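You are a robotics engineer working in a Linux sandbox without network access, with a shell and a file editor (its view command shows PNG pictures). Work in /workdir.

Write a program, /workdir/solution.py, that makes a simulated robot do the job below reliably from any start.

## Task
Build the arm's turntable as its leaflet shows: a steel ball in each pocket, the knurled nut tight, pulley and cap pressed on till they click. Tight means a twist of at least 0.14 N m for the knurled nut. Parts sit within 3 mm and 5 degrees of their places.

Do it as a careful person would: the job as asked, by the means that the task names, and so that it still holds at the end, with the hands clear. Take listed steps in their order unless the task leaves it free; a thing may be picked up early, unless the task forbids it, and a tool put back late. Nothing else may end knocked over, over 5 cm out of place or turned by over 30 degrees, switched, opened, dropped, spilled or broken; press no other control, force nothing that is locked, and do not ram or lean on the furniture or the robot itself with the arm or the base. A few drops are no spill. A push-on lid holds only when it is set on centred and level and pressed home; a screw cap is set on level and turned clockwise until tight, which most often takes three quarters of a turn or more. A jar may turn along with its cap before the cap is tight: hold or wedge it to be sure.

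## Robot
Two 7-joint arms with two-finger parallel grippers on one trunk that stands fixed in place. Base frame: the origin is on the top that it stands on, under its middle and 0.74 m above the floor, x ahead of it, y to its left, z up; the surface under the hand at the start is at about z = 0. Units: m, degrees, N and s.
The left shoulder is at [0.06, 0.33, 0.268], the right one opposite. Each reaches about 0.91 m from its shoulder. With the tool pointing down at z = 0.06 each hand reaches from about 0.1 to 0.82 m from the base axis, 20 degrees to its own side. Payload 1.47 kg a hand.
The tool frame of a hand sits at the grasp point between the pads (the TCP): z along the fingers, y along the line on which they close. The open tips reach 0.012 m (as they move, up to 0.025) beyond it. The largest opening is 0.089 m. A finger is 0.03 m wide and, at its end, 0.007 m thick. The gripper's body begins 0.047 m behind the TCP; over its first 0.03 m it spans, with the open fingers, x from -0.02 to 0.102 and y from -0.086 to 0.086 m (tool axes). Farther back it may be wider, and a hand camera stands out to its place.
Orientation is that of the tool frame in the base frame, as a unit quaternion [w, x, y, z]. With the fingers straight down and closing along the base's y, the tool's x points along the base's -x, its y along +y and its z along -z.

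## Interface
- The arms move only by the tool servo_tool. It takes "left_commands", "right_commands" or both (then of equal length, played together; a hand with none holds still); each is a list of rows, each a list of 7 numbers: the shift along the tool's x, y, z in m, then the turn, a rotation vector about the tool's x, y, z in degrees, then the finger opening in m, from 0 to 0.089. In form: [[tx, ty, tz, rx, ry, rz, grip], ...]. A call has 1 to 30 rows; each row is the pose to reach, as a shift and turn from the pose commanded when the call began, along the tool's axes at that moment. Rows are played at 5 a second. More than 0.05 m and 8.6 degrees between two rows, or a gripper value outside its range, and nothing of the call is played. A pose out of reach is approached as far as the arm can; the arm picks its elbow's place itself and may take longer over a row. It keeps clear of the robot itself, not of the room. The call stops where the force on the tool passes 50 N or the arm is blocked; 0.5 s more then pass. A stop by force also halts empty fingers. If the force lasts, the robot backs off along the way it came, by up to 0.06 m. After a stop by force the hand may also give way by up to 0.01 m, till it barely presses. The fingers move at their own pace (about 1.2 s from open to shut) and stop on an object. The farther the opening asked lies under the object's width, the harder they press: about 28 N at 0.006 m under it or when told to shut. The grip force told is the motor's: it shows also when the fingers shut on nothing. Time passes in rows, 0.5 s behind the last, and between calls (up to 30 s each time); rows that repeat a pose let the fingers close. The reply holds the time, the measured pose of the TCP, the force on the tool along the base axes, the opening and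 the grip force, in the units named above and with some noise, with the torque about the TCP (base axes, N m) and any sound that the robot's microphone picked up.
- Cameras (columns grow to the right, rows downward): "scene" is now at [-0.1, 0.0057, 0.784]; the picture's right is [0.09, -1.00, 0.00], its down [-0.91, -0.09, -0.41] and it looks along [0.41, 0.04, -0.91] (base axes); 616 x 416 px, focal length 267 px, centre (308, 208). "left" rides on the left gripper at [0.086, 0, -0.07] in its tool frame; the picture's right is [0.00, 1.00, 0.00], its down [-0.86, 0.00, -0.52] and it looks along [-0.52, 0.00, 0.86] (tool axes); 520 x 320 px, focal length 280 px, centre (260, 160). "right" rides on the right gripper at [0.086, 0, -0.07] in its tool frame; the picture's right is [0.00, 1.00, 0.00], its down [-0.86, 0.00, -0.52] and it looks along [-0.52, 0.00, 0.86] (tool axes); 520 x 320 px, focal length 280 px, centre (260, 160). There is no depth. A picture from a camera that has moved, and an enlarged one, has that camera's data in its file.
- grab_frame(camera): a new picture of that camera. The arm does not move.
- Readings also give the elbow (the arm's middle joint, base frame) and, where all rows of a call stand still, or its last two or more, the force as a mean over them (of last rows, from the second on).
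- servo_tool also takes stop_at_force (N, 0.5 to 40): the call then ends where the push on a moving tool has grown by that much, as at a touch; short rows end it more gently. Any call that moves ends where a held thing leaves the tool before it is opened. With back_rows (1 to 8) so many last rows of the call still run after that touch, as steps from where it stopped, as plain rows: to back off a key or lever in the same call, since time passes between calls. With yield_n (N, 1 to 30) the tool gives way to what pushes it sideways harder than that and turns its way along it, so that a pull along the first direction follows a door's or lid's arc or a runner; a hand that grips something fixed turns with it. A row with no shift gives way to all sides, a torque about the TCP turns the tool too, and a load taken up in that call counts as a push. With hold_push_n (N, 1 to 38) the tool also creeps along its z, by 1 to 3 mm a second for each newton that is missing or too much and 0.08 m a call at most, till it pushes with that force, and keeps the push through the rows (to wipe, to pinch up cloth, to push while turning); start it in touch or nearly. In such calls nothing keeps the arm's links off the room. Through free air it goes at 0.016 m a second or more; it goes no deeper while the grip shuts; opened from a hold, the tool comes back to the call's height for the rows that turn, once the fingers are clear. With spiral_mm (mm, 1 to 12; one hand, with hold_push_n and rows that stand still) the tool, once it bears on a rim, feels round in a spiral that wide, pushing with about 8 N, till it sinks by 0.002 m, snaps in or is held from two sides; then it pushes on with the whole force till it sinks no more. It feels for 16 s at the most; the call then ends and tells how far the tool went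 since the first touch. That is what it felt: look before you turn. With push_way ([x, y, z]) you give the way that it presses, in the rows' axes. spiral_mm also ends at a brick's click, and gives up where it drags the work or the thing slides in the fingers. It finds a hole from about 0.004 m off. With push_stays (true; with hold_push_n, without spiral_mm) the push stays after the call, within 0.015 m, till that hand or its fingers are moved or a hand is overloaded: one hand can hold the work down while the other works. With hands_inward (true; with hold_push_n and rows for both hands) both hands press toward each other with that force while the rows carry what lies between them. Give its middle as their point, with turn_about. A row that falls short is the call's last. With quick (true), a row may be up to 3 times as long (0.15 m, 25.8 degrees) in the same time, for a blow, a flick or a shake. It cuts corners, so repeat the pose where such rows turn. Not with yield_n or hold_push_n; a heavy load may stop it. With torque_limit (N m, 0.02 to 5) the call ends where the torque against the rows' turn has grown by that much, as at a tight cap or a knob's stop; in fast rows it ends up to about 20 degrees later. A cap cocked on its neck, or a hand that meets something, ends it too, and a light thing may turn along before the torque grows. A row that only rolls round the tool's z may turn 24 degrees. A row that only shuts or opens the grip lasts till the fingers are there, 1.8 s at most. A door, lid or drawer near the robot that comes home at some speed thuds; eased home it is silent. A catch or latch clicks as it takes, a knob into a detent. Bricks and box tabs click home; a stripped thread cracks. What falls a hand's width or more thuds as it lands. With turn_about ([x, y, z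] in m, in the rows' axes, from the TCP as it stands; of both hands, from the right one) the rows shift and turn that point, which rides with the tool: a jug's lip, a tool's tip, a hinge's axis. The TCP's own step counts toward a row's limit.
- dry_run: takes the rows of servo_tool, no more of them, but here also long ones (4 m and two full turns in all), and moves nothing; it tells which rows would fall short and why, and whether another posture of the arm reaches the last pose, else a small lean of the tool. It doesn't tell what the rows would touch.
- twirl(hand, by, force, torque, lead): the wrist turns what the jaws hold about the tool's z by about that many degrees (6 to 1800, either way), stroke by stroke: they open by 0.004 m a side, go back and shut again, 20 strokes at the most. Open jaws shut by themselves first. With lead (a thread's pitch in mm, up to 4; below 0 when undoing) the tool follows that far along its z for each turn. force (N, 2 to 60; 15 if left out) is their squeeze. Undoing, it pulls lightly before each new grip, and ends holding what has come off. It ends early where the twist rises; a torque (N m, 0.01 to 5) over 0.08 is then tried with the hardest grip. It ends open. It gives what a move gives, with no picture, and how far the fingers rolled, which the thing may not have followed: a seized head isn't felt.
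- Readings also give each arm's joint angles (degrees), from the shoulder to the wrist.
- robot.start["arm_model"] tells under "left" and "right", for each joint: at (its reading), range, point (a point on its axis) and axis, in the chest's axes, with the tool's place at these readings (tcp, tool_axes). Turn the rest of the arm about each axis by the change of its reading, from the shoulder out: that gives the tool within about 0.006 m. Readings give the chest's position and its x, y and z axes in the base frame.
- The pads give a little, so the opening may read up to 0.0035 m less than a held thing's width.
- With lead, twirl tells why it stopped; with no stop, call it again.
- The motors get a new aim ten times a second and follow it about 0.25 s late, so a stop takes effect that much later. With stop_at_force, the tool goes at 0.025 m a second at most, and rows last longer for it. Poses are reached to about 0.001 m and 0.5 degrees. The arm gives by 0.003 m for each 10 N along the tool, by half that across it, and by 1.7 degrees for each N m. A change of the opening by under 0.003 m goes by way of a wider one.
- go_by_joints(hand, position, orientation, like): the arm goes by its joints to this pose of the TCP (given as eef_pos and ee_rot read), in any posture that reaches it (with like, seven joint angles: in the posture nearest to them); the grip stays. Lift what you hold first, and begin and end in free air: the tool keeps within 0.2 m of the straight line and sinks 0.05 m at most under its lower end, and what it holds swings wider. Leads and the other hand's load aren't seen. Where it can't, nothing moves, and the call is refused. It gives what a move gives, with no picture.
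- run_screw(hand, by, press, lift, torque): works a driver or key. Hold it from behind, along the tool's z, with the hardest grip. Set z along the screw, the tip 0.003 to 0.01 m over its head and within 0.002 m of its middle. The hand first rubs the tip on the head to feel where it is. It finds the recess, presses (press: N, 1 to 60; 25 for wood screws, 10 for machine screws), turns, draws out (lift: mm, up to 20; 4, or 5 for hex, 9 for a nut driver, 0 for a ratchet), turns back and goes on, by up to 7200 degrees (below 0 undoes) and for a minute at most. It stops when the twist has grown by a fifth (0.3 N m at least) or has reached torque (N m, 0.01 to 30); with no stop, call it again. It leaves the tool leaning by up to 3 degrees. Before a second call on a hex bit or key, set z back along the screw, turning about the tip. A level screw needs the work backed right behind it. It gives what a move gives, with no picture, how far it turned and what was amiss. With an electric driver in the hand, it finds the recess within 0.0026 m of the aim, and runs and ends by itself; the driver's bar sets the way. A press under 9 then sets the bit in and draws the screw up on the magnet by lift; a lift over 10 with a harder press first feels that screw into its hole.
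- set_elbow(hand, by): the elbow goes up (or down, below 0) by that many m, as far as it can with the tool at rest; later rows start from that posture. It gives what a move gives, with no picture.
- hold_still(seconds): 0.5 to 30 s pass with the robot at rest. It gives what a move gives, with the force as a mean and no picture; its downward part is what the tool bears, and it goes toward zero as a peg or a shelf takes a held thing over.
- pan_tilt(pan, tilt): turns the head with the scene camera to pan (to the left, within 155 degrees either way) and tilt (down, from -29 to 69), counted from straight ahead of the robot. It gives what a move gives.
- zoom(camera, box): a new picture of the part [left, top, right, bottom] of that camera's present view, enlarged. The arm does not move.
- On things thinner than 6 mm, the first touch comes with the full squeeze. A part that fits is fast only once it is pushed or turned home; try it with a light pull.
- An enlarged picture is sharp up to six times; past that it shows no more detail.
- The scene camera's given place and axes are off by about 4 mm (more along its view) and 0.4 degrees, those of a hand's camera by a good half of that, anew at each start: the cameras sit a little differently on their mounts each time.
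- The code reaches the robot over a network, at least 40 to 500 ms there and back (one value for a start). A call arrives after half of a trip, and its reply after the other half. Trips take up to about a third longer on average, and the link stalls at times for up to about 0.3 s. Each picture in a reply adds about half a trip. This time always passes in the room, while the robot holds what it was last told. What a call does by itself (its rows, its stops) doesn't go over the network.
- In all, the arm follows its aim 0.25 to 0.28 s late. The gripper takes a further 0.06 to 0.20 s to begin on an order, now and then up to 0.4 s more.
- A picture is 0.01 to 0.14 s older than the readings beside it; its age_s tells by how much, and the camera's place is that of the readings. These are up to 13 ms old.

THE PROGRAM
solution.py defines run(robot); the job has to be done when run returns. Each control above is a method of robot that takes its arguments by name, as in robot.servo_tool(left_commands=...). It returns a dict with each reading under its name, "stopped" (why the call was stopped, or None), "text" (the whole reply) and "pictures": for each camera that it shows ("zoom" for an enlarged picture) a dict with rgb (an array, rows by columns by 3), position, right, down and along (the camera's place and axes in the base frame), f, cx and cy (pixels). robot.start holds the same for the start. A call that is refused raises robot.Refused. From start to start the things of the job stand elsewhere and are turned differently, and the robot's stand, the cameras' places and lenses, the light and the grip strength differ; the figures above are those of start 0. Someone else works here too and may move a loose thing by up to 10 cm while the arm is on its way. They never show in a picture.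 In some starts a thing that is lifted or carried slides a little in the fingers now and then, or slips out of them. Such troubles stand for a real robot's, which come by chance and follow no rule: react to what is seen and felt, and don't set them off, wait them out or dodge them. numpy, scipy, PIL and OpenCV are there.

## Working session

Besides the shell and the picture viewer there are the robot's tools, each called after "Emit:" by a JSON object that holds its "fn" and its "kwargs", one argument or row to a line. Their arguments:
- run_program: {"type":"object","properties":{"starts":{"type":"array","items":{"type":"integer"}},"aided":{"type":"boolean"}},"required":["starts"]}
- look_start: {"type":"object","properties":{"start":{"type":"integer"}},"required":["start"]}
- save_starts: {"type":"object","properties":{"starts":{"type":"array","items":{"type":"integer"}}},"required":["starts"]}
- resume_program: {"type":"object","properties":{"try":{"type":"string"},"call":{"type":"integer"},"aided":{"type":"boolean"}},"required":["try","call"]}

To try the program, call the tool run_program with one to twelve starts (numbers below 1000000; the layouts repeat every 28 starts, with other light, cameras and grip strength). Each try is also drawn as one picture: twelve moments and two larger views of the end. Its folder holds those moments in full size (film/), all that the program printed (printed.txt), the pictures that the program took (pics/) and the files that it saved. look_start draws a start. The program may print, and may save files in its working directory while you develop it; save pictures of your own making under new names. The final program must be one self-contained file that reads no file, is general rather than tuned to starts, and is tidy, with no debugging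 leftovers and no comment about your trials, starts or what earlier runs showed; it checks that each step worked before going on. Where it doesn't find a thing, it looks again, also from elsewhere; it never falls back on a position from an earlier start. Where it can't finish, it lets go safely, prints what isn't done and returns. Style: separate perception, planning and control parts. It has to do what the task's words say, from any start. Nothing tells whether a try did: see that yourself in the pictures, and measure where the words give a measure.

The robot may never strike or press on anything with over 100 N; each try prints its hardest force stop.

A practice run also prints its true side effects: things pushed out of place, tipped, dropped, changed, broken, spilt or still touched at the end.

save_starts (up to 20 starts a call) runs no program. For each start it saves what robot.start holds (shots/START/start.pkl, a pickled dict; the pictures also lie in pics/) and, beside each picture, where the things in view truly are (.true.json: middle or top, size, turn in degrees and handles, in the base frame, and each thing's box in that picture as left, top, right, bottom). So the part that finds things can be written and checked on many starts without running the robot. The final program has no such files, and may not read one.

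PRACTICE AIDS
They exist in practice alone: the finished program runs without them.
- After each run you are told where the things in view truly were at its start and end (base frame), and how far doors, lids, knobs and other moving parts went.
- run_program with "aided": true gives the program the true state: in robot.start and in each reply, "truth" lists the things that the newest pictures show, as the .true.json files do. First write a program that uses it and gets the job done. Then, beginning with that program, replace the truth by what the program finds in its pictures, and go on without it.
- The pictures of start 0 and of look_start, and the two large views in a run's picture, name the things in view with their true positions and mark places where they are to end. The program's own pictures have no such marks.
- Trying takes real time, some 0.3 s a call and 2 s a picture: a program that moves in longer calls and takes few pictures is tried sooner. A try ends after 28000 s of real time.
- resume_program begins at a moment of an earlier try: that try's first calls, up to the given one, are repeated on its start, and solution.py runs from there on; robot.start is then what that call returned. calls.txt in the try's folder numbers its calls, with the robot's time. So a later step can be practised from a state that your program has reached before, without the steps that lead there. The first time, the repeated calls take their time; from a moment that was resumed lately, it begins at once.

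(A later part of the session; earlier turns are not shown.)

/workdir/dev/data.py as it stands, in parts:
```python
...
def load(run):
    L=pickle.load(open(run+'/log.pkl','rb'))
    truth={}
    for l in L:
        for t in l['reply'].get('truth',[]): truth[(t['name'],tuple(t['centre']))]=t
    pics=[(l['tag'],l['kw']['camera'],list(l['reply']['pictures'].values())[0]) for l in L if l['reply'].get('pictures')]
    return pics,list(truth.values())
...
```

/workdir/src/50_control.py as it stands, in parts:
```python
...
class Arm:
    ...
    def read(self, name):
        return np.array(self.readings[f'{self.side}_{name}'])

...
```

```bash
cd /workdir && cat src/30_perception.py
```

```text
# ---------------------------------------------------------------- perception

GREY_FROM_WOOD = np.array([-0.10, 0.19])   # step in (log R/G, log B/G) from the table's wood to neutral grey
HUES = {'red': (-27, 16, 0.25), 'orange': (-55, -28, 0.38), 'yellow': (-90, -58, 0.38),
        'blue': (110, 155, 0.38), 'green': (185, 235, 0.18)}   # range of hue, least strength


def log_colour(rgb):
    return np.log(rgb.astype(np.float32) + 6)


def chroma(logs):
    return logs[..., ::2] - logs[..., 1:2]


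def commonest_chroma(rgb):
    """The tint of the table, in a picture that is mostly of the table."""
    logs = log_colour(cv2.blur(rgb, (5, 5))[::3, ::3]).reshape(-1, 3)
    tints = chroma(logs)
    tints = tints[(logs[:, 1] > np.log(70)) & (tints[:, 0] - tints[:, 1] > 0.36)]
    centre = np.median(tints, 0)
    for width in (0.15, 0.08, 0.04, 0.04):
        centre = np.average(tints, 0, 1e-9 + np.exp(-0.5 * (norm(tints - centre) / width) ** 2))
    return centre


def colour_maps(rgb, wood):
    """For each colour name, how far each pixel is of that colour (0 to 1); under 'light', its log brightness."""
    logs = log_colour(cv2.GaussianBlur(rgb, (0, 0), 0.7))
    tint = chroma(logs) - (wood + GREY_FROM_WOOD).astype(np.float32)
    strength, hue = norm(tint), np.degrees(np.arctan2(tint[..., 1], tint[..., 0]))
    greyness = 1 + tint @ GREY_FROM_WOOD / (GREY_FROM_WOOD @ GREY_FROM_WOOD)
    maps = {}
    for name, (low, high, least) in HUES.items():
        beside = abs((hue - (low + high) / 2 + 180) % 360 - 180) - (high - low) / 2
        maps[name] = ramp(beside, 4, -4) * ramp(strength, least, 1.45 * least)
    woody = ramp(norm(tint + GREY_FROM_WOOD), 0.15, 0.1)
    lit = logs[..., 1][woody > 0.9]
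    maps['light'] = logs[..., 1] - (np.percentile(lit, 60) if lit.size > 0.05 * woody.size else np.log(150))
    maps['dark'] = ramp(maps['light'], -0.55, -0.8) * ramp(strength, 0.4, 0.28)
    maps['pale'] = ramp(maps['light'], -0.75, -0.5) * ramp(greyness, 0.42, 0.66) * ramp(strength, 0.24, 0.16)
    maps['table'] = np.maximum(woody * ramp(maps['light'], -1.1, -0.8), maps['green'])
    return {name: values.astype(np.float32) for name, values in maps.items()}


class View:
    """A picture, the pose that it was taken from, and the pixels that the robot does not hide."""

    def __init__(self, picture, wood):
        self.rgb = np.ascontiguousarray(picture['rgb'], np.uint8)
        self.focal, self.centre = picture['f'], np.array([picture['cx'], picture['cy']]) - 0.5
        axes = np.array([picture['right'], picture['down'], picture['along']]).T
        self.told = self.pose = Pose(np.array(picture['position']), from_rotvec(to_rotvec(axes)))
        self.clear = np.ones(self.rgb.shape[:2], np.float32)
        self.logs = cv2.GaussianBlur(log_colour(self.rgb), (0, 0), 0.8)
        self.colours = colour_maps(self.rgb, wood)

    def project(self, points, pose=None):
        local = (pose or self.pose).local(points)
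        return self.centre + self.focal * local[..., :2] / np.maximum(local[..., 2:], 1e-3)

    def pixel_size(self, point):
        return self.pose.local(point)[2] / self.focal

    def without(self, solids):
        """This view with convex solids masked out, each given by its corner points."""
        view = copy(self)
        view.clear = self.clear.copy()
        for corners in solids:
            ahead = corners[self.pose.local(corners)[:, 2] > 0.01]
            if len(ahead):
                cv2.fillConvexPoly(view.clear, cv2.convexHull(self.project(ahead).astype(np.int32)), 0.0)
        return view

    @staticmethod
    def sample(image, pixels):
        """Values of an image at pixels (rows, columns, 2); 0 outside it."""
        return cv2.remap(image, pixels.astype(np.float32), None, cv2.INTER_LINEAR)

    def sees(self, points):
        return self.sample(self.clear, self.project(np.reshape(points, (1, -1, 3))))[0] > 0.99

    def colour_map(self, colour):
        return 1 - self.colours[colour[4:]] if colour.startswith('not ') else self.colours[colour]

    def mean(self, colour, points):
        """The mean of a colour map over those of the points that show."""
        pixels = self.project(np.reshape(points, (1, -1, 3)))
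        clear = self.sample(self.clear, pixels)
        return float(np.sum(self.sample(self.colour_map(colour), pixels) * clear) / max(clear.sum(), 1))


class Overhead:
    """A square grid over the table on which a view is seen as from straight above."""

    def __init__(self, view, centre, half):
        self.view = view
        self.step = max(0.001, 0.8 * view.pixel_size(centre), half / 250)
        ticks = np.arange(-half, half, self.step)
        self.points = np.stack(np.meshgrid(centre[0] + ticks, centre[1] + ticks, [centre[2]], indexing='ij'), -1)[:, :, 0]
        self.pixels = {}

    def image(self, source, height):
        if height not in self.pixels:
            self.pixels[height] = self.view.project(self.points + height * UP)
        return self.view.sample(source, self.pixels[height])

    def ring_mean(self, colour, ring):
        """The mean of a colour map over a ring round each grid point, and the share of the ring that shows."""
        inner, outer, height = mm(*ring)
        reach = int(outer / self.step) + 1
        radii = np.hypot(*np.mgrid[-reach:reach + 1, -reach:reach + 1])
        kernel = ramp(radii - inner / self.step, -0.5, 0.5) * ramp(outer / self.step - radii, -0.5, 0.5)
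        kernel = (kernel / kernel.sum()).astype(np.float32)
        total, seen = (cv2.filter2D(self.image(image, height), -1, kernel, borderType=cv2.BORDER_CONSTANT)
                       for image in (self.view.colour_map(colour) * self.view.clear, self.view.clear))
        return total / np.maximum(seen, 0.05), seen

    def likeness(self, part):
        """How much each grid point looks like the foot of a part (0 to 1)."""
        score = 1.0
        for colour, ring in part.patches:
            mean, shown = self.ring_mean(colour, ring)
            plenty = ramp(mean, 0.55, 0.9) if colour.startswith('not ') else ramp(mean, 0.35, 0.75)
            score = score * (0.8 * plenty + 0.2 * np.clip(mean, 0, 1)) * ramp(shown, 0.4, 0.85 - 4 * part.radius)
        if part.contrast:
            lighter, darker, by = part.contrast
            excess = self.ring_mean('light', lighter)[0] - self.ring_mean('light', darker)[0] - by
            score = score * (0.9 * ramp(excess, -0.12, 0.05) + 0.1 * ramp(excess, 0, 0.6))
        return score.astype(np.float32)


@dataclass(eq=False)
class Thing:
    """A part found lying somewhere."""
    part: Part
    foot: np.ndarray
    score: float
    failed_yaws: list = field(default_factory=list)


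def detect(view, centre, half, parts, least=0.55):
    """The parts that a view shows standing in a square round centre, at its height."""
    overhead, peaks, things = Overhead(view, centre, half + max(part.radius for part in parts) + 0.01), [], []
    for part in parts:
        score = overhead.likeness(part)
        smooth = cv2.GaussianBlur(score, (0, 0), max(0.6, 0.001 / overhead.step))
        highest = ndimage.maximum_filter(smooth, 2 * int(part.radius / overhead.step) + 1)
        peaks += [Thing(part, overhead.points[i, j].copy(), float(score[i, j]))
                  for i, j in np.argwhere((smooth >= highest) & (score > least))]
    for peak in sorted(peaks, key=lambda thing: -thing.score - 10 * thing.part.radius):
        if all(apart(peak.foot, other.foot) > 0.75 * (peak.part.radius + other.part.radius)
               or (peak.part is TRAY_RING) != (other.part is TRAY_RING) for other in things):
            things.append(peak)
    return [thing for thing in things if np.all(abs(thing.foot - centre) <= half)]


class Outline:
    """The edges of a part at a guessed pose, and how sharp the picture is across each of their points."""

    def __init__(self, view, part, pose, reach):
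        eye = pose.local(view.pose.position)
        if part is BALL:
            pose = self.facing(pose.place([0, 0, part.radius]), view.pose.position, part.radius)
        angles = round_angles(96)
        rings = [(radius, np.where(circle(1, 0, angles) @ eye > radius, near, far)) for radius, far, near in part.edges]
        self.points, beside = (pose.place(np.concatenate([circle(radius, z, angles + step) for radius, z in rings]))
                               for step in (0, 1e-3))
        self.pixels = view.project(self.points)
        self.across = unit(view.project(beside) - self.pixels)[:, ::-1] * [1, -1]
        self.pixel = view.pixel_size(pose.position)
        self.offsets = np.arange(-int(2.4 * reach / self.pixel) - 12, int(2.4 * reach / self.pixel) + 13) / 2
        lines = self.pixels[:, None] + self.across[:, None] * self.offsets[:, None]
        self.shown = ndimage.minimum_filter1d(view.sample(view.clear, lines), 9, axis=1) > 0.99
        self.change = norm(ndimage.gaussian_filter1d(view.sample(view.logs, lines), 1.5, axis=1, order=1)) * 2

    @staticmethod
    def facing(centre, eye, radius):
        """The pose in which a ball's equator is its outline."""
        sight = unit(eye - centre)
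        side = unit(np.cross([1.0, 0.0, 0.0], sight))
        return Pose(centre - radius * sight, np.stack([np.cross(side, sight), side, sight], 1))

    def sharpness(self):
        """Edge strength (0 to 1) along each line across the outline, less that of the surroundings."""
        strength = self.change / (self.change + 0.04)
        narrow, wide = (ndimage.gaussian_filter1d(strength, max(2 * width / self.pixel, least), axis=1)
                        for width, least in ((0.0002, 0.7), (0.001, 6)))
        return (narrow - wide) * self.shown

    def strongest(self):
        """The points that show a clear edge nearby: their places, the edges' pixels, and the ways across."""
        change = self.change * self.shown * np.exp(-0.5 * (self.offsets / 3) ** 2)
        rows, best = np.arange(len(change)), change[:, 1:-1].argmax(1) + 1
        before, peak, after = (self.change[rows, best + k] for k in (-1, 0, 1))
        offset = self.offsets[best] + np.clip((before - after) / (2 * (before - 2 * peak + after) - 1e-9), -1, 1) / 2
        clear = self.shown[rows, best] & (change[rows, best] > 0.5 * np.median(peak))
        return self.points[clear], (self.pixels + self.across * offset[:, None])[clear], self.across[clear]


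def fit(view, part, pose, reach):
    """Slide a part's outline sideways onto the picture's edges: the best pose, and how well it agrees (0 to about 1)."""
    for span in (reach, max(reach / 6, 0.0004)):
        outline = Outline(view, part, pose, max(span, 0.002))
        ticks = np.linspace(-span, span, 31)
        shifts = np.stack(np.meshgrid(ticks, ticks), -1).reshape(-1, 2)
        gains = np.stack([dot(view.project(outline.points + 1e-4 * axis) - outline.pixels, outline.across) / 1e-4
                          for axis in pose.axes.T[:2]])
        columns = 2 * (shifts @ gains - outline.offsets[0])
        rows = np.broadcast_to(np.arange(len(outline.points)), columns.shape)
        scores = view.sample(outline.sharpness().astype(np.float32), np.stack([columns, rows], -1)).sum(1)
        pose = pose.shifted(pose.axes[:, :2] @ shifts[scores.argmax()])
    shown = outline.shown[:, len(outline.offsets) // 2]
    return pose, float(4 * scores.max() / max(shown.sum(), 0.4 * len(shown)))


def triangulate(part, sightings, guess):
    """The foot of a part from (camera position, fitted foot) pairs, held weakly to a guessed height."""
    lift = 0.5 * part.height * UP
    matrix, vector = 1e-3 * np.outer(UP, UP), 1e-3 * (guess[2] + lift[2]) * UP
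    for eye, foot in sightings:
        sight = unit(foot + lift - eye)
        square = np.eye(3) - np.outer(sight, sight)
        matrix, vector = matrix + square, vector + square @ eye
    return np.linalg.solve(matrix, vector) - lift


def calibrate(views, feet):
    """From views of the base's white ring: the camera's error on its mount, the base's foot, and the misfit in pixels."""
    edges = [Outline(view, BASE, Pose(foot), 0.001).strongest() for view, foot in zip(views, feet)]

    def misfits(x):
        error = Pose(x[:3], from_rotvec(x[3:6]))
        return np.concatenate([dot(view.project(points - foot + x[6:], view.told @ error) - pixels, across)
                               for view, foot, (points, pixels, across) in zip(views, feet, edges)])

    def with_priors(x):
        return np.concatenate([misfits(x), x[:3] / 0.003, x[3:6] / 0.006, x[8:] / 0.003])

    start = np.concatenate([np.zeros(6), np.mean(feet, 0)])
    x = least_squares(with_priors, least_squares(with_priors, start, x_scale=1e-3).x,
                      loss='soft_l1', f_scale=0.5, x_scale=1e-3).x
    return Pose(x[:3], from_rotvec(x[3:6])), x[6:], float(np.median(abs(misfits(x))))


def pocket_angles(view, foot, earlier=None):
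    """The directions of the cage's pockets; with earlier ones given, in their order."""
    angles = round_angles(180)
    pixels = view.project(foot + circle(np.linspace(0.045, 0.059, 8)[:, None], 0.0215, angles))
    clear, gap = view.sample(view.clear, pixels), view.sample(view.colour_map('not orange'), pixels)
    wave = np.sum(clear * (gap - np.average(gap, weights=clear + 1e-9)) * np.exp(1j * POCKETS * angles))
    first = 0.0 if earlier is None else earlier[0]
    return first + np.angle(wave * np.exp(-1j * POCKETS * first)) / POCKETS + round_angles(POCKETS)


def holds_ball(view, pocket):
    """Whether a pocket shows a ball, which is lighter than the cage round it; None where it is hidden."""
    middle = pocket + BALL.radius * UP
    facing = Outline.facing(middle, view.pose.position, BALL.radius)
    face = facing.place(circle(np.array([[0.002], [0.0045], [0.007]]), BALL.radius, round_angles(16)))
    if view.sees(face).mean() < 0.8:
        return None
    cage = view.mean('light', pocket + circle(0.0135, CAGE.body[0, 1], round_angles(24)))
    return view.mean('light', face) > cage + 0.15 and view.mean('not orange', face) > 0.5


def backdrop_front(view, rows):
    """For each y, the x at which the leaflets or the wall begin; a near limit where that is hidden."""
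    xs = np.arange(0.44, 0.90, 0.005)
    pixels = view.project(np.stack(np.meshgrid(xs, rows, [0.0]), -1)[:, :, 0])
    clear = view.sample(view.clear, pixels)
    blocked = np.maximum(view.sample(view.colours['pale'], pixels) * clear, (1 - clear) * (xs > 0.56))
    runs = ndimage.uniform_filter1d(blocked, 20, axis=1, origin=-10, mode='nearest')
    begins = (ndimage.minimum_filter1d(blocked, 3, axis=1, origin=-1) > 0.5) & (runs > 0.6)
    begins[:, -1] = True
    return ndimage.median_filter(xs[begins.argmax(1)], 5)
```

```bash
cd /workdir && cat src/40_planning.py src/50_control.py
```

```text
# ---------------------------------------------------------------- planning

CAMERA_MOUNT = Pose(np.array([0.0857, 0.0, -0.0695]),
                    Rotation.from_euler('YZ', [-31.13, 90], degrees=True).as_matrix())
WIDEST = 0.089
FINGER_CORNER = 0.014
HOVER = 0.11
YAWS = np.arange(0, 360, 15)
BACKDROP_ROWS = np.arange(-1.2, 1.2, 0.02)
BACKDROP_LEAN = np.radians(30)
ROBOT_CYLINDERS = np.array([   # x, y, radius, top: the mast and the arms' columns
    (0.0, 0.0, 0.05, 0.06), (0.05, 0.0, 0.032, 0.11), (-0.01, 0.0, 0.035, 0.25), (-0.045, 0.0, 0.04, 0.5),
    (-0.085, 0.0, 0.045, 0.85), (0.06, 0.33, 0.07, 0.03), (0.06, -0.33, 0.07, 0.03),
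    (0.06, 0.33, 0.06, 0.34), (0.06, -0.33, 0.06, 0.34)])
MAST_CYLINDERS = ROBOT_CYLINDERS[:5]


class Kinematics:
    """Forward and closed-form inverse kinematics of one arm; angles in radians."""

    def __init__(self, model, chest):
        self.axes = unit(model['axis'])
        self.points = np.array(model['point']) + chest
        self.low, self.high = np.radians(model['range']).T
        turns, shifts = self.links(-np.radians(model['at']))
        self.axes = turned(turns, self.axes)
        self.points = turned(turns, self.points) + shifts
        told = Pose(np.array(model['tcp']) + chest, from_rotvec(to_rotvec(np.array(model['tool_axes']).T)))
        self.tool = Pose(shifts[6], turns[6]) @ told
        self.shoulder = self.points[1]

    def links(self, q):
        """Turn (..., 7, 3, 3) and shift (..., 7, 3) of each link from its zero place."""
        turn, shift, turns, shifts = np.eye(3), np.zeros(3), [], []
        for i in range(7):
            joint = rotation(self.axes[i], q[..., i])
            shift = shift + turned(turn, self.points[i] - joint @ self.points[i])
            turn = turn @ joint
            turns.append(turn)
            shifts.append(shift)
        return np.stack(turns, -3), np.stack(shifts, -2)

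    def forward(self, q):
        turns, shifts = self.links(q)
        return Pose(shifts[6], turns[6]) @ self.tool

    def joints(self, q):
        """The places (..., 4, 3) of the shoulder, the elbow and the two wrist joints."""
        turns, shifts = self.links(q)
        return (turned(turns, self.points) + shifts)[..., [1, 3, 4, 6], :]

    def inverse(self, pose):
        """All postures (n, 7) that reach a pose, sampled along the last joint."""
        a, shoulder, elbow, wrist = self.axes, self.shoulder, self.points[3], self.points[4]
        q7 = np.tile(np.arange(self.low[6], self.high[6], np.radians(3)), 4)
        swing_side = np.repeat([1, -1, 1, -1], len(q7) // 4)
        lift_side = np.repeat([1, 1, -1, -1], len(q7) // 4)
        hand = pose @ self.tool.inverse()
        link6 = hand.axes @ rotation(a[6], -q7)
        reach = hand.place(self.points[6]) + link6 @ (wrist - self.points[6]) - shoulder
        upper, fore = shoulder - elbow, wrist - elbow
        bend = (upper @ upper + fore @ fore - dot(reach, reach)) / (2 * norm(upper) * norm(fore))
        q4 = angle_about(a[3], fore, upper) % (2 * np.pi) - np.arccos(np.clip(bend, -1, 1))
        joint4 = rotation(a[3], q4)
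        line, straight = unit(reach), unit(joint4 @ fore - upper)
        pivot = unit(np.cross(straight, line))
        aim = rotation(pivot, angle_about(pivot, straight, line))
        axis5, axis6 = turned(aim, joint4 @ a[4]), link6 @ a[5]
        fixed = dot(line, axis5) * dot(line, axis6)
        cosine, sine = dot(axis5, axis6) - fixed, dot(np.cross(line, axis5), axis6)
        lean = -fixed / np.maximum(np.hypot(cosine, sine), 1e-9)
        link3 = rotation(line, np.arctan2(sine, cosine) + swing_side * np.arccos(np.clip(lean, -1, 1))) @ aim
        axis2 = unit(np.cross(a[0], link3 @ a[2])) * lift_side[:, None]
        q1 = angle_about(a[0], a[1], axis2)
        q2 = angle_about(axis2, rotation(a[0], q1) @ a[2], link3 @ a[2])
        q3 = angle_about(link3 @ a[2], axis2, link3 @ a[1])
        link4 = link3 @ joint4
        q5 = angle_about(link4 @ a[4], link4 @ a[5], axis6)
        q6 = angle_about(axis6, link4 @ a[4], link6 @ a[4])
        q = np.stack([q1, q2, q3, q4, q5, q6, q7], -1)
        return q[(abs(bend) < 1) & (abs(lean) < 1) & np.all((q > self.low) & (q < self.high), -1)]

    def posture(self, pose, near):
        """The easiest posture for a pose, with the elbow up and the wrist not flipped, and its cost; inf if none."""
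        q = self.inverse(pose)
        q = q[(abs(q[:, 2]) < 1.9) & (abs(q[:, 4]) < 1.9) & (q[:, 5] > 0.05)]
        if not len(q):
            return None, np.inf
        cost = 0.4 * (q[:, 2] ** 2 + q[:, 4] ** 2) + 0.25 * abs(q - near).max(1)
        cost += np.sum(ramp(np.minimum(q - self.low, self.high - q), 0.3, 0.0) ** 2, 1) * 3
        cost += 3 * ramp(q[:, 3], 0.7, 0.2) + 6 * ramp(cylinder_gap(self.joints(q)[:, 1], MAST_CYLINDERS), 0.11, 0.05)
        return q[cost.argmin()], float(cost.min())

    def bearing(self, point):
        """The direction from the shoulder to a point, in degrees."""
        return np.degrees(np.arctan2(*(point - self.shoulder)[1::-1]))


def fingertip(opening):
    """How far the fingertips, which swing on their links, reach beyond the TCP."""
    return np.sqrt(0.055 ** 2 - (opening / 2 - 0.009035) ** 2) - 0.02974


def hand_boxes(opening):
    """The gripper as (corner, opposite corner, spacing of test points, comfortable gap), in the tool frame."""
    y, z = opening / 2, fingertip(opening)
    finger = [((-0.015, y, z - 0.012), (0.015, y + 0.007, z), 0.004, 0.004),
              ((-0.016, y, z - 0.04), (0.016, y + 0.007, z - 0.012), 0.009, 0.006),
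              ((-0.009, y + 0.007, z - 0.04), (0.009, y + 0.014, z - 0.006), 0.008, 0.004),
              ((-0.012, y + 0.002, z - 0.045), (0.012, y + 0.028, z - 0.032), 0.012, 0.008),
              ((-0.012, y + 0.002, z - 0.065), (0.012, y + 0.05, z - 0.045), 0.012, 0.012)]
    return [(np.multiply(low, (1, side, 1)), np.multiply(high, (1, side, 1)), spacing, gap)
            for side in (1, -1) for low, high, spacing, gap in finger] + [
        (np.array([-0.02, -0.086, -0.077]), np.array([0.102, 0.086, -0.047]), 0.016, 0.015),
        (np.array([-0.04, -0.04, -0.25]), np.array([0.04, 0.04, -0.1]), 0.04, 0.03)]


def hand_points(opening):
    """Test points on the gripper, each with the gap that is comfortable for it."""
    rows = []
    for low, high, spacing, gap in hand_boxes(opening):
        ticks = (np.linspace(a, b, int(np.ceil(abs(b - a) / spacing)) + 1) for a, b in zip(low, high))
        rows += [(*point, gap) for point in product(*ticks)]
    return np.array(rows)


def part_solids(part, pose, margin=0.001):
    """The corner points of each cylinder of a part."""
    return [pose.place(circle(radius + margin, np.array([[0], [top + margin]]), round_angles(20)).reshape(-1, 3))
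            for radius, top in part.body]


def part_cylinders(part, foot):
    return [(foot[0], foot[1], radius, foot[2] + top) for radius, top in part.body]


def cylinder_gap(points, cylinders):
    """Distance from each point to the nearest of upright cylinders (x, y, radius, top); below 0 inside one."""
    beside = np.hypot(points[..., :1] - cylinders[:, 0], points[..., 1:2] - cylinders[:, 1]) - cylinders[:, 2]
    above = points[..., 2:] - cylinders[:, 3]
    return np.where((beside > 0) & (above > 0), np.hypot(beside, above), np.maximum(beside, above)).min(-1)


@dataclass
class Obstacles:
    """Upright cylinders, the table, and the backdrop that leans back from a line on the table."""
    cylinders: np.ndarray
    front: np.ndarray

    def crowding(self, pose, points):
        """0 where the test points have room at a pose, 1 where one touches, more where it is inside something."""
        places, comfort = pose.place(points[:, :3]), points[:, 3]
        near = self.cylinders[apart(self.cylinders, pose.position) < self.cylinders[:, 2] + 0.2]
        gaps = places[:, 2] + 0.002
        if len(near):
            gaps = np.minimum(gaps, cylinder_gap(places, near))
        front = np.interp(places[:, 1], BACKDROP_ROWS, ndimage.minimum_filter1d(self.front, 3))
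        behind = (front - places[:, 0]) * np.cos(BACKDROP_LEAN) + places[:, 2] * np.sin(BACKDROP_LEAN)
        return max(0.0, np.max(1 - gaps / comfort), np.max(1 - behind / np.maximum(2 * comfort, 0.015)))


@dataclass(frozen=True, eq=False)
class Grip:
    """How a part sits in a hand: the hand's pitch with the part upright, and the part's middle in the tool frame."""
    part: Part
    pitch: float
    middle: np.ndarray

    def hand(self, foot, yaw):
        """The pose of the hand that has the part's foot at a place."""
        axes = hand_axes(yaw, self.pitch)
        return Pose(foot + self.part.height / 2 * UP - axes @ self.middle, axes)

    def held(self, hand):
        """The pose of the part in a hand."""
        axes = hand.axes @ hand_axes(0, self.pitch).T
        return Pose(hand.place(self.middle) - self.part.height / 2 * axes[:, 2], axes)

    def seen_at(self, foot, hand):
        """This grip with the part where it was seen to be."""
        return replace(self, middle=hand.local(foot + self.part.height / 2 * self.held(hand).axes[:, 2]))

    def points(self):
        """Test points on the hand and on the underside of what it holds."""
        rim = circle(self.part.radius * np.array([[0.3], [0.65], [1]]), 0, round_angles(24)).reshape(-1, 3)
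        rim = self.held(Pose(np.zeros(3))).place(rim)
        return np.vstack([hand_points(self.part.width), np.column_stack([rim, np.full(len(rim), 0.012)])])


def grips(part):
    """Ways to grip a part, with their costs: upright, off centre, or pitched with a corner of the fingers."""
    ways = [(0, 0.0, 0.0), (0, 0.008, 0.5), (0, -0.008, 0.5)]
    corner = 0.011 if part is WASHER else 0.008
    ways += [(pitch, np.sign(pitch) * corner, cost) for pitch, cost in ((12, 0.9), (-12, 0.9), (21, 1.4), (-21, 1.4), (30, 2.2))]
    for pitch, along, cost in ways:
        if part is NUT and (pitch or along):
            cost += 2.0
        lowest = abs(np.sin(np.radians(pitch))) * (FINGER_CORNER - abs(along)) + max(part.tips - 0.002, 0)
        up = hand_axes(0, pitch)[2]
        crossing = np.array([along, 0.0, fingertip(part.width)])
        yield Grip(part, pitch, crossing + (part.height / 2 - max(part.tips, lowest)) * up), cost


def approach_opening(part):
    return part.width + (0.006 if part is WASHER else 0.01)


@dataclass
class Choice:
    """A pose of a hand that is on offer, and what the planner found out about it."""
    pose: Pose
    cost: float
    yaw: float = 0.0
    grip: Grip = None
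    crowding: float = 0.0
    posture: np.ndarray = None


def choose(kinematics, joints, choices, points, obstacles, backed=0.0):
    """The cheapest choice by room and posture, or None. With backed, the posture is for a pose that far back."""
    best = None
    for choice in sorted(choices, key=lambda choice: choice.cost):
        least = best.cost if best else np.inf
        if choice.cost >= least:
            break
        crowding = obstacles.crowding(choice.pose, points)
        cost = choice.cost + 3 * crowding ** 2 + 6 * (crowding > 1)
        if cost < least:
            posture, effort = kinematics.posture(choice.pose, joints)
            if backed and cost + effort < least:
                posture, effort_behind = kinematics.posture(choice.pose.backed(backed), joints)
                effort = max(effort, effort_behind)
            if cost + effort < least:
                best = replace(choice, cost=cost + effort, crowding=crowding, posture=posture)
    return best


def degrees_apart(a, b, period=360):
    return abs((a - b + period / 2) % period - period / 2)


def grasp_choices(thing):
    for (grip, cost), yaw in product(grips(thing.part), YAWS):
        failures = sum(degrees_apart(yaw, failed, 180) < 25 for failed in thing.failed_yaws)
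        yield Choice(grip.hand(thing.foot, yaw), cost + 3 * failures, yaw, grip)


def placing_choices(grip, foot):
    """Poses that set a held part down; a ball can be turned any way."""
    for pitch, yaw in product((0, 12, 24) if grip.part is BALL else (grip.pitch,), YAWS):
        way = replace(grip, pitch=pitch)
        yield Choice(way.hand(foot, yaw), pitch / 15, yaw, way)


def viewing_choices(target, distance, wished_yaw=None, wished_pitch=0):
    """Poses from which the camera sees a target clear of the fingers."""
    sight = np.array([-np.sin(np.radians(20)), 0.0, np.cos(np.radians(20))])
    for pitch, yaw in product((-15, 0, 15), YAWS):
        axes = hand_axes(yaw, pitch)
        cost = abs(pitch - wished_pitch) / 15 + (0 if wished_yaw is None else degrees_apart(yaw, wished_yaw) / 25)
        yield Choice(Pose(target - axes @ (CAMERA_MOUNT.position + distance * sight), axes), cost, yaw)


def joint_route(kinematics, start, goal, points, obstacles, depth=2):
    """Postures to go through, so that straight moves of the joints neither sink far nor hit anything."""
    poses = [kinematics.forward(start + share * (goal - start)) for share in np.linspace(0, 1, 21)]
    crowding = [obstacles.crowding(pose, points) for pose in poses]
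    heights = [pose.position[2] for pose in poses]
    ends = min(heights[0], heights[-1])
    if depth == 0 or (max(crowding) <= max(0.05, crowding[0], crowding[-1]) and min(heights) > ends - 0.025):
        return [goal]
    middle = poses[10]
    toward_open = np.clip(0.38 - middle.position[0], -0.08, 0.08)
    via, _ = kinematics.posture(middle.shifted([toward_open, 0, max(0.08, ends - heights[10] + 0.05)]), (start + goal) / 2)
    if via is None:
        return [goal]
    return (joint_route(kinematics, start, via, points, obstacles, depth - 1)
            + joint_route(kinematics, via, goal, points, obstacles, depth - 1))


def carrying_routes(kinematics, start, goal, points, obstacles):
    """Clear routes of poses - up, across, down - lowest first, that turn the wrist the way its joint allows."""
    (yaw, pitch), (goal_yaw, goal_pitch) = yaw_and_pitch(start.axes), yaw_and_pitch(goal.axes)
    bearing, goal_bearing = kinematics.bearing(start.position), kinematics.bearing(goal.position)
    turn = (goal_yaw - goal_bearing) % 360 - (yaw - bearing) % 360 + goal_bearing - bearing
    if degrees_apart(yaw, goal_yaw) < 20:
        turn = (goal_yaw - yaw + 180) % 360 - 180
    count = int(max(apart(start.position, goal.position) / 0.025, abs(turn) / 8, abs(goal_pitch - pitch) / 6)) + 2
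    for lift, bulge in product((0.0, 0.04, 0.08, 0.14), (0.0, 0.08, -0.08)):
        height = max(start.position[2], goal.position[2]) + lift
        across = [Pose(at_height(start.position + share * (goal.position - start.position), height)
                       + [bulge * np.sin(np.pi * share), 0, 0], hand_axes(yaw + share * turn, pitch + share * (goal_pitch - pitch)))
                  for share in np.linspace(0, 1, count)]
        crowding = [obstacles.crowding(pose, points) for pose in across]
        if max(crowding) <= max(0.05, min(crowding[0], 0.6), min(crowding[-1], 0.6)):
            yield across[:1] + across + across[-1:] + [goal]


# ---------------------------------------------------------------- control

class Mishap(Exception):
    """A step did not come off, and may be tried again."""


class Stuck(Exception):
    """The job cannot be finished."""


def zoom_box(camera, pose, target, radius):
    """The part of a camera's picture that shows a ball of that radius round a target."""
    size = np.array(camera['rgb'].shape[1::-1])
    local = pose.local(target)
    middle = np.array([camera['cx'], camera['cy']]) + camera['f'] * local[:2] / local[2]
    half = size * np.clip(camera['f'] * radius / local[2] / size[1], 0.085, 0.5)
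    middle = np.clip(middle, half, size - half)
    return [int(round(edge)) for edge in (*(middle - half), *(middle + half))]


class Arm:
    """One arm with its gripper and camera. Its poses are in the frame that its camera has measured."""

    def __init__(self, robot, side):
        self.robot, self.side, self.readings = robot, side, robot.start
        self.kinematics = Kinematics(robot.start['arm_model'][side], np.array(robot.start['chest position']))
        self.lens = robot.start['pictures'][side]
        self.wood = commonest_chroma(self.lens['rgb'])
        self.camera_error, self.table_height, self.calibrated = Pose(np.zeros(3)), 0.0, False
        self.reading_error = np.zeros(3)
        self.aim, self.grip_order = self.read_pose(), WIDEST
        self.holding = None

    def read(self, name):
        return np.array(self.readings[f'{self.side}_{name}'])

    def read_pose(self):
        w, x, y, z = self.read('ee_rot')
        return Pose(self.read('eef_pos'), Rotation.from_quat([x, y, z, w]).as_matrix())

    @property
    def pose(self):
        return self.read_pose().shifted(-self.reading_error)

    @property
    def joints(self):
        return np.radians(self.read('joint angles'))

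    @property
    def opening(self):
        return float(self.read('opening'))

    def points(self):
        return self.holding.points() if self.holding else hand_points(self.opening)

    def rows(self, poses, step):
        """The commanded pose of each row of a move through poses."""
        aims = [self.aim]
        for pose in poses:
            last, goal = aims[-1], pose.shifted(self.reading_error)
            count = int(max(norm(goal.position - last.position) / step, last.turn_to(goal) / 8.3)) + 1
            aims += [last.toward(goal, k / count) for k in range(1, count + 1)]
        return aims[1:]

    def commands(self, aims):
        rows = [[*self.aim.local(aim.position), *np.degrees(to_rotvec(self.aim.axes.T @ aim.axes)), self.grip_order]
                for aim in aims]
        return {f'{self.side}_commands': np.array(rows).tolist()}

    def reaches(self, poses):
        aims = self.rows(poses, 0.06)
        return 'fall short' not in self.robot.dry_run(**self.commands(aims[::-len(aims) // 30][::-1]))['text']

    def play(self, aims, **options):
        """Play rows, and keep track of the commanded pose that the next rows count from."""
        for first in range(0, len(aims), 30):
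            batch = aims[first:first + 30]
            self.readings = self.robot.servo_tool(**self.commands(batch), **options)
            reached = self.read_pose()
            arrived = norm(reached.position - batch[-1].position) < 0.006 and reached.turn_to(batch[-1]) < 3
            if self.readings['stopped'] or not arrived or 'hold_push_n' in options:
                self.aim = reached
                return False
            self.aim = batch[-1].toward(reached, 0.25)
        return True

    def move(self, *poses, step=0.035):
        """Move through free air."""
        aims = self.rows(poses, step)
        if not self.play(aims + aims[-1:]):
            raise Mishap(f"the {self.side} hand did not get there ({self.readings['stopped'] or 'out of reach'})")

    def feel_to(self, pose, force, step=0.004):
        """Move until a touch; tells whether there was one."""
        return not self.play(self.rows([pose], step), stop_at_force=force)

    def push_down(self, force, seconds=1.0, **options):
        way = self.aim.axes.T @ -UP
        self.play([self.aim] * int(5 * seconds), hold_push_n=force, push_way=way.tolist(), **options)

    def set_fingers(self, opening):
        self.grip_order = float(np.clip(opening, 0, WIDEST))
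        self.readings = self.robot.servo_tool(**self.commands([self.aim]))

    def heard(self):
        return str(self.readings.get('heard', ''))

    def go_by_joints(self, posture):
        pose = self.kinematics.forward(posture)
        x, y, z, w = Rotation.from_matrix(pose.axes).as_quat().tolist()
        try:
            self.readings = self.robot.go_by_joints(hand=self.side, position=pose.position.tolist(),
                                                    orientation=[w, x, y, z], like=np.degrees(posture).tolist())
        except self.robot.Refused as refusal:
            raise Mishap(f'the {self.side} arm finds no way ({refusal})') from refusal
        if self.readings['stopped']:
            self.aim = self.read_pose()
            raise Mishap(f"the {self.side} arm was stopped ({self.readings['stopped']})")
        self.aim = pose

    def travel(self, posture, obstacles):
        """Go to a posture, by way of a safe height."""
        if self.pose.position[2] < 0.125:
            self.move(Pose(at_height(self.pose.position, 0.135), self.pose.axes))
        for via in joint_route(self.kinematics, self.joints, posture, self.points(), obstacles):
            self.go_by_joints(via)

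    def carry(self, goal, obstacles):
        """Carry the held part to a pose: low and straight if the arm can, else by its joints."""
        for _, route in zip(range(4), carrying_routes(self.kinematics, self.pose, goal, self.points(), obstacles)):
            if self.reaches(route):
                return self.move(*route, step=0.03)
        posture, _ = self.kinematics.posture(goal.raised(0.07), self.joints)
        if posture is None:
            raise Mishap(f'the {self.side} hand cannot reach there')
        self.travel(posture, obstacles)
        return self.move(goal)

    def twirl(self, **options):
        self.readings = self.robot.twirl(hand=self.side, **options)
        self.aim, self.grip_order = self.read_pose(), min(self.opening, WIDEST)
        return self.readings['text']

    def correct(self, view):
        """Put what is known of the camera's mounting into a view."""
        view.pose = (view.told @ self.camera_error).raised(-self.table_height)
        return view

    def look(self, target=None, radius=0.0):
        """A view from the hand, enlarged on a target if one is given, with the fingers masked out."""
        if target is None:
            picture = self.robot.grab_frame(camera=self.side)['pictures'][self.side]
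        else:
            box = zoom_box(self.lens, self.pose @ CAMERA_MOUNT, target, radius)
            picture = self.robot.zoom(camera=self.side, box=box)['pictures']['zoom']
        view = self.correct(View(picture, self.wood))
        hand = (view.told @ CAMERA_MOUNT.inverse()).raised(-self.table_height)
        self.reading_error = self.read('eef_pos') - hand.position
        fingers = [hand.place(list(product(*zip(low, high)))) for low, high, *_ in hand_boxes(self.opening)[:-2]]
        return view.without(fingers)

    def solids(self):
        """The corner points of the arm's links and gripper."""
        places = [at_height(self.kinematics.shoulder, 0), *self.kinematics.joints(self.joints), self.pose.position]
        cube = 0.055 * np.array(list(product((-1, 1), repeat=3)))
        return [np.vstack([a + cube, b + cube]) for a, b in zip(places, places[1:])]
```

```bash
cd /workdir && cat dev/lib.py dev/data.py dev/show.py dev/t_det.py dev/xlib.py; cat shots/0/*scene*.true.json 2>/dev/null | head -c 3500; ls shots shots/0 shots/0/* runs
```

```text
import glob
exec('\n'.join(open(f).read() for f in sorted(glob.glob('/workdir/src/*.py'))))
np.set_printoptions(precision=2,suppress=True,linewidth=170)
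import pickle,glob,numpy as np
def load(run):
    L=pickle.load(open(run+'/log.pkl','rb'))
    truth={}
    for l in L:
        for t in l['reply'].get('truth',[]): truth[(t['name'],tuple(t['centre']))]=t
    pics=[(l['tag'],l['kw']['camera'],list(l['reply']['pictures'].values())[0]) for l in L if l['reply'].get('pictures')]
    return pics,list(truth.values())
KIND={'turntable base':'base','ball cage':'cage','steel ball':'ball','platter':'platter','sealed bearing':'bearing','nylon spacer':'spacer','brass washer':'washer','toothed pulley':'pulley','knurled nut':'nut','encoder cap':'cap'}
import pickle,sys,cv2,numpy as np
def sheet(items,out,cols=4,w=390):
    ims=[]
    for tag,im in items:
        im=cv2.resize(np.ascontiguousarray(im[...,::-1]).astype(np.uint8),(w,int(w*im.shape[0]/im.shape[1])),interpolation=cv2.INTER_AREA)
        cv2.putText(im,str(tag),(3,13),0,0.45,(0,255,255),1);ims.append(im)
    h=max(i.shape[0] for i in ims);rows=(len(ims)+cols-1)//cols
    S=np.zeros((rows*h,cols*w,3),np.uint8)
    for k,i in enumerate(ims): S[k//cols*h:k//cols*h+i.shape[0],k%cols*w:k%cols*w+w]=i
    cv2.imwrite(out,S)
import sys,time; sys.path.insert(0,'dev')
from lib import *
from data import load
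from collections import defaultdict
NAME={'turntable base':BASE,'ball cage':CAGE,'steel ball':BALL,'platter':PLATTER,'sealed bearing':BEARING,'nylon spacer':SPACER,'brass washer':WASHER,'toothed pulley':PULLEY,'knurled nut':NUT,'encoder cap':CAP}
def aim(v):
    p,a=v.pose.position,v.pose.axes[:,2]; return p-a*p[2]/a[2]
MOUNT=Pose(np.array([0.0857,0,-0.0695]),np.array([[0,-0.856,-0.517],[1,0,0],[0,-0.517,0.856]]))
def fingers(v,w=0.089):
    T=v.told@MOUNT.inverse();tip=(12.3+np.sqrt(55**2-(w*500-9.035)**2)-42.04)/1000
    return [T.place(np.array(list(product((-.017,.017),(s*(w/2-.001),s*(w/2+.016)),(tip+.002,-.03))))) for s in(1,-1)]
def middle(v):
    d=v.pose.axes@np.array([*((np.array(v.rgb.shape[1::-1])/2-v.centre)/v.focal),1]);p=v.pose.position;return p-d*p[2]/d[2]
if __name__=='__main__':
  S=defaultdict(list)
  for run in sorted(glob.glob('runs/008_*')):
    pics,truth=load(run); wood={}
    for tag,cam,p in pics:
        if tag in('tile','sweep') : wood.setdefault(cam,[]).append(commonest_chroma(p['rgb']))
    (run,{c:(np.median(w,0),np.std(w,0)) for c,w in wood.items()})
    wood={c:np.median(w,0) for c,w in wood.items()}
    for i,(tag,cam,p) in enumerate(pics):
        if tag not in('tile','sweep','hover') or cam not in wood: continue
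        v=View(p,wood[cam]);c=middle(v);half=min(0.33,v.pixel_size(c)*p['rgb'].shape[1]*0.55)
        t0=time.time();v=v.without(fingers(v) if cam!='scene' else []);F=detect(v,c,half,(BASE,)+ORDER,least=0.3);dt=time.time()-t0
        for t in truth:
            if t['name'] not in NAME: continue
            P=NAME[t['name']];q=np.array(t['centre'])
            if not v.sees(q+circle(P.radius+0.012,0,round_angles(8))).all() or abs(q-c)[:2].max()>half-0.02: continue
            s=max([f.score for f in F if f.part is P and apart(f.foot,q)<0.016],default=0)
            S[P.name,'true',tag].append((s,run[9:],i))
        for f in F:
            near=min(truth,key=lambda t:apart(t['centre'],f.foot))
            d=apart(near['centre'],f.foot)
            if NAME.get(near['name']) is f.part and d<0.016: continue
            S[f.part.name,'false',near['name'] if d<max(near['size'][:2])/2+0.01 else 'none'].append((f.score,run[9:],i,tuple(np.round(f.foot[:2],2).tolist())))
  for k,l in sorted(S.items()):
    s=np.array([a[0] for a in l])
    if k[1]=='true': print(k,len(s),np.percentile(s,[0,10,25,50,100]))
    elif s.max()>0.4: print('    ',k,(s>0.4).sum(),np.round(sorted(s)[::-1][:4],2),max(l)[1:])
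import numpy as np, pickle, time, math
from scipy.spatial.transform import Rotation as Rot
def Rq(q): return Rot.from_quat([q[1],q[2],q[3],q[0]])
DOWN=Rq([0,0,1,0])
def ori(yaw,pitch=0): 
    # pitch>0: fingers tilt toward heading (camera looks more level)
    return Rot.from_euler('z',yaw,degrees=True)*Rot.from_euler('y',-pitch,degrees=True)*DOWN
CAM=np.array([0.086,0,-0.07]); ALONG=np.array([-0.517,0,0.856])
class X:
    def __init__(s,robot):
        s.r=robot; s.st=dict(robot.start); s.log=[]; s.grip={h:robot.start[h+'_opening'] for h in('left','right')}
        s.cmd={h:s.pose(h) for h in('left','right')}
    def call(s,name,tag=None,**kw):
        r=getattr(s.r,name)(**kw)
        if 'left_eef_pos' in r: s.st=r
        s.log.append(dict(name=name,tag=tag,kw=kw,reply=r,st={k:v for k,v in s.st.items() if k!='pictures'}))
        return r
    def pose(s,h): return np.array(s.st[h+'_eef_pos']),Rq(s.st[h+'_ee_rot'])
    def move(s,h,p,R,grip=None,step=0.04,hold=1,**kw):
        if grip is not None: s.grip[h]=grip
        p0,R0=s.cmd[h]
        d=R0.inv().apply(np.array(p)-p0); r=(R0.inv()*R).as_rotvec(degrees=True)
        n=int(max(np.linalg.norm(d)/step,np.linalg.norm(r)/8))+1
        rows=[[*(d*k/n),*(r*k/n),min(s.grip[h],0.089)] for k in list(range(1,n+1))+[n]*hold]
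        r=s.call('servo_tool',**{h+'_commands':[[float(v) for v in r] for r in rows]},**kw)
        p1,R1=s.pose(h)
        s.cmd[h]=(p1,R1) if r['stopped'] else (np.array(p,float),R)
        if r['stopped'] or np.linalg.norm(p1-p)>0.004: print(h,'t',r['t'],'->',np.round(p,4),'err',np.round((p1-p)*1000,1),r[h+'_ft_force'],r[h+'_opening'],str(r['stopped'])[:70])
        return r
    def look_at(s,h,t,dist,yaw,pitch):
        R=ori(yaw,pitch); p=np.array(t)-R.apply(CAM+ALONG*dist)
        return s.move(h,p,R)
    def zoom_on(s,cam,t,rad,tag=None):
        if cam=='scene': c=s.r.start['pictures']['scene']; pos=c['position'];A=np.array([c['right'],c['down'],c['along']])
        else:
            c=dict(f=280,cx=260,cy=160,rgb=np.zeros((320,520,3))); p,R=s.pose(cam); pos=p+R.apply(CAM); A=R.apply([[0,1,0],[-0.856,0,-0.517],ALONG])
        v=A@(np.array(t)-pos); u=c['cx']+c['f']*v[0]/v[2]; w=c['cy']+c['f']*v[1]/v[2]; k=c['f']*rad/v[2]
        H,W=c['rgb'].shape[:2]
        box=[max(0,int(u-k*W/H)),max(0,int(w-k)),min(W,int(u+k*W/H)),min(H,int(w+k))]
        return s.call('zoom',tag=tag,camera=cam,box=box)
    def save(s): pickle.dump(s.log,open('log.pkl','wb'))
shots/0/start.pkl

runs:
002_start0
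003_start0
004_start0
005_start0
006_start11
007_start11
008_start1
008_start10
008_start11
008_start3
008_start4
008_start6
008_start9
009_start0
010_start0
011_start0
012_start0
013_start0
014_start0
015_start0
016_start0
017_start0
018_start0

shots:
0
1
10
11
12
13
2
3
4
5
6
7
8
9

shots/0:
pics
start.pkl

shots/0/pics:
000_left.json
000_left.png
000_left.true.json
000_right.json
000_right.png
000_right.true.json
000_scene.json
000_scene.png
000_scene.true.json
```

View /workdir/start0/pics/000_scene.png

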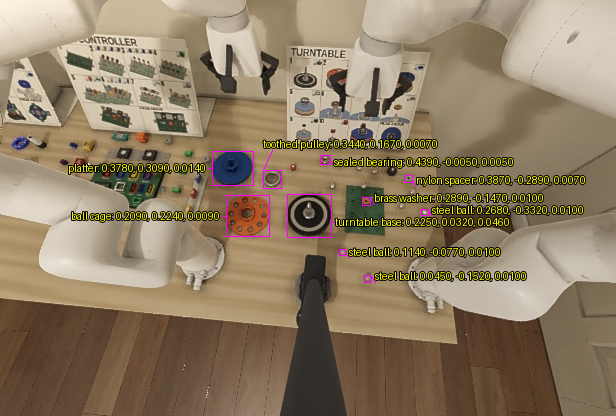

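```bash
cd /workdir && python3 - <<'E'
import json,pickle,glob,sys
sys.path.insert(0,'dev')
from data import load
print(open('shots/0/pics/000_scene.true.json').read()[:900])
from collections import Counter
for run in sorted(glob.glob('runs/008_*')):
    pics,truth=load(run)
    print(run,len(pics),Counter(t['name'] for t in truth).most_common(3), Counter(p[0] for p in pics))
s=pickle.load(open('shots/0/start.pkl','rb'));print(s.keys())
E
ls runs/018_start0 runs/016_start0; for r in 004 005 010 012 013 014 016; do python3 -c "
import sys;sys.path.insert(0,'dev')
from data import load
p,t=load('runs/${r}_start0');print('$r',[(a,b[0]) for a,b,c in p])"; done
```

```text
{"time_s": 0.0, "things": [{"name": "turntable base", "centre": [0.225, 0.032, 0.046], "size": [0.14, 0.14, 0.092], "yaw": 8.0, "tilt": 0, "foot_top_z": [0.0, 0.092], "box": [287, 194, 331, 237]}, {"name": "ball cage", "centre": [0.209, 0.224, 0.009], "size": [0.132, 0.139, 0.017], "yaw": 92.0, "tilt": 0, "foot_top_z": [0.0, 0.017], "box": [226, 195, 269, 236]}, {"name": "steel ball", "centre": [0.268, -0.332, 0.01], "size": [0.019, 0.019, 0.019], "yaw": 126.0, "tilt": 0, "foot_top_z": [0.0, 0.019], "box": [421, 209, 428, 215]}, {"name": "steel ball", "centre": [0.114, -0.077, 0.01], "size": [0.019, 0.019, 0.019], "yaw": 4.0, "tilt": 0, "foot_top_z": [0.0, 0.019], "box": [339, 249, 345, 255]}, {"name": "steel ball", "centre": [0.425, -0.056, 0.01], "size": [0.019, 0.019, 0.019], "yaw": -133.0, "tilt": 0, "foot_top_z": [0.0, 0.019]}, {"name": "steel ball", "centre": [0.341, -0.138, 0.014]
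runs/008_start1 15 [('steel ball', 10), ('terminal block', 3), ('turntable base', 1)] Counter({'sweeptile': 6, 'tile': 4, 'sweep': 2, 'scene': 1, 'washer': 1, 'hover': 1})
runs/008_start10 15 [('steel ball', 10), ('turntable base', 1), ('ball cage', 1)] Counter({'sweeptile': 6, 'tile': 4, 'sweep': 2, 'scene': 1, 'washer': 1, 'hover': 1})
runs/008_start11 15 [('steel ball', 10), ('turntable base', 1), ('ball cage', 1)] Counter({'sweeptile': 6, 'tile': 4, 'sweep': 2, 'scene': 1, 'washer': 1, 'hover': 1})
runs/008_start3 15 [('steel ball', 10), ('terminal block', 3), ('turntable base', 1)] Counter({'sweeptile': 6, 'tile': 4, 'sweep': 2, 'scene': 1, 'washer': 1, 'hover': 1})
runs/008_start4 15 [('steel ball', 10), ('turntable base', 1), ('ball cage', 1)] Counter({'sweeptile': 6, 'tile': 4, 'sweep': 2, 'scene': 1, 'washer': 1, 'hover': 1})
runs/008_start6 15 [('steel ball', 10), ('turntable base', 1), ('ball cage', 1)] Counter({'sweeptile': 6, 'tile': 4, 'sweep': 2, 'scene': 1, 'washer': 1, 'hover': 1})
runs/008_start9 15 [('steel ball', 10), ('terminal block', 3), ('turntable base', 1)] Counter({'sweeptile': 6, 'tile': 4, 'sweep': 2, 'scene': 1, 'washer': 1, 'hover': 1})
dict_keys(['stopped', 'text', 't', 'left_eef_pos', 'left_ee_rot', 'left_ft_force', 'left_ft_torque', 'left_opening', 'left_gripper_force', 'left_joint angles', 'left_elbow', 'right_eef_pos', 'right_ee_rot', 'right_ft_force', 'right_ft_torque', 'right_opening', 'right_gripper_force', 'right_joint angles', 'right_elbow', 'chest position', 'chest axes', 'head pan, tilt', 'pictures', 'arm_model'])
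runs/016_start0:
calls.txt
film
film.png
log.pkl
pics
printed.txt
solution.py

runs/018_start0:
calls.txt
film
film.png
log.pkl
pics
printed.txt
solution.py
004 [('spacer_top', 'r'), ('nut_top', 'r'), ('washer_top', 'r'), ('ball_top', 'r'), ('bearing_top', 'r'), ('cap_top', 'r'), ('pulley_top', 'r'), ('pulley_side', 'r'), ('cap_side', 'r'), ('bearing_side', 'r'), ('ball_side', 'r'), ('washer_side', 'r'), ('nut_side', 'r'), ('spacer_side', 'r'), ('mast', 'r'), ('mast', 'r'), ('mast', 'r'), ('base', 'r'), ('base', 'r'), ('spindle', 'r'), ('spindle', 'r'), ('cage', 'l'), ('cage', 'l'), ('cage', 'l'), ('cage', 'l'), ('platter', 'l'), ('platter', 'l'), ('platter', 'l'), ('platter', 'l')]
005 [('base', 'r'), ('base', 'r'), ('base', 'r'), ('base', 'r'), ('base', 'r'), ('base', 'r'), ('base', 'r'), ('base', 'r'), (None, 'r'), (None, 'r'), (None, 'r'), ('touch', 'r'), ('touch', 'r'), ('touch', 'r'), ('touch', 'r'), ('touch', 'r'), ('touch', 'r'), ('touch', 'r')]
010 [('held_cage', 'l'), ('over', 'l'), ('asm_cage', 'l'), ('asm_cage', 'l')]
012 [('asm_balls', 'r'), ('asm_balls', 'r'), ('held_platter', 'l'), ('asm_platter', 'l'), ('asm_platter', 'l'), ('held_pulley', 'l')]
013 [('asm_pulley', 'l'), ('asm_pulley', 'l')]
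014 [('held_bearing', 'l'), ('over', 'l'), ('asm_bearing', 'l'), ('asm_bearing', 'l'), ('held_spacer', 'r'), ('over', 'r'), ('asm_spacer', 'r'), ('asm_spacer', 'r'), ('held_washer', 'r'), ('over', 'r'), ('asm_washer', 'r'), ('asm_washer', 'r'), ('held_nut', 'r'), ('over', 'r')]
016 [('hover', 'l'), ('held_bearing', 'l'), ('hover', 'r'), ('held_spacer', 'r'), ('hover', 'r'), ('held_washer', 'r'), ('hover', 'r'), ('held_nut', 'r'), ('twirl', 'r'), ('twirl', 'r'), ('twirl', 'r')]
```

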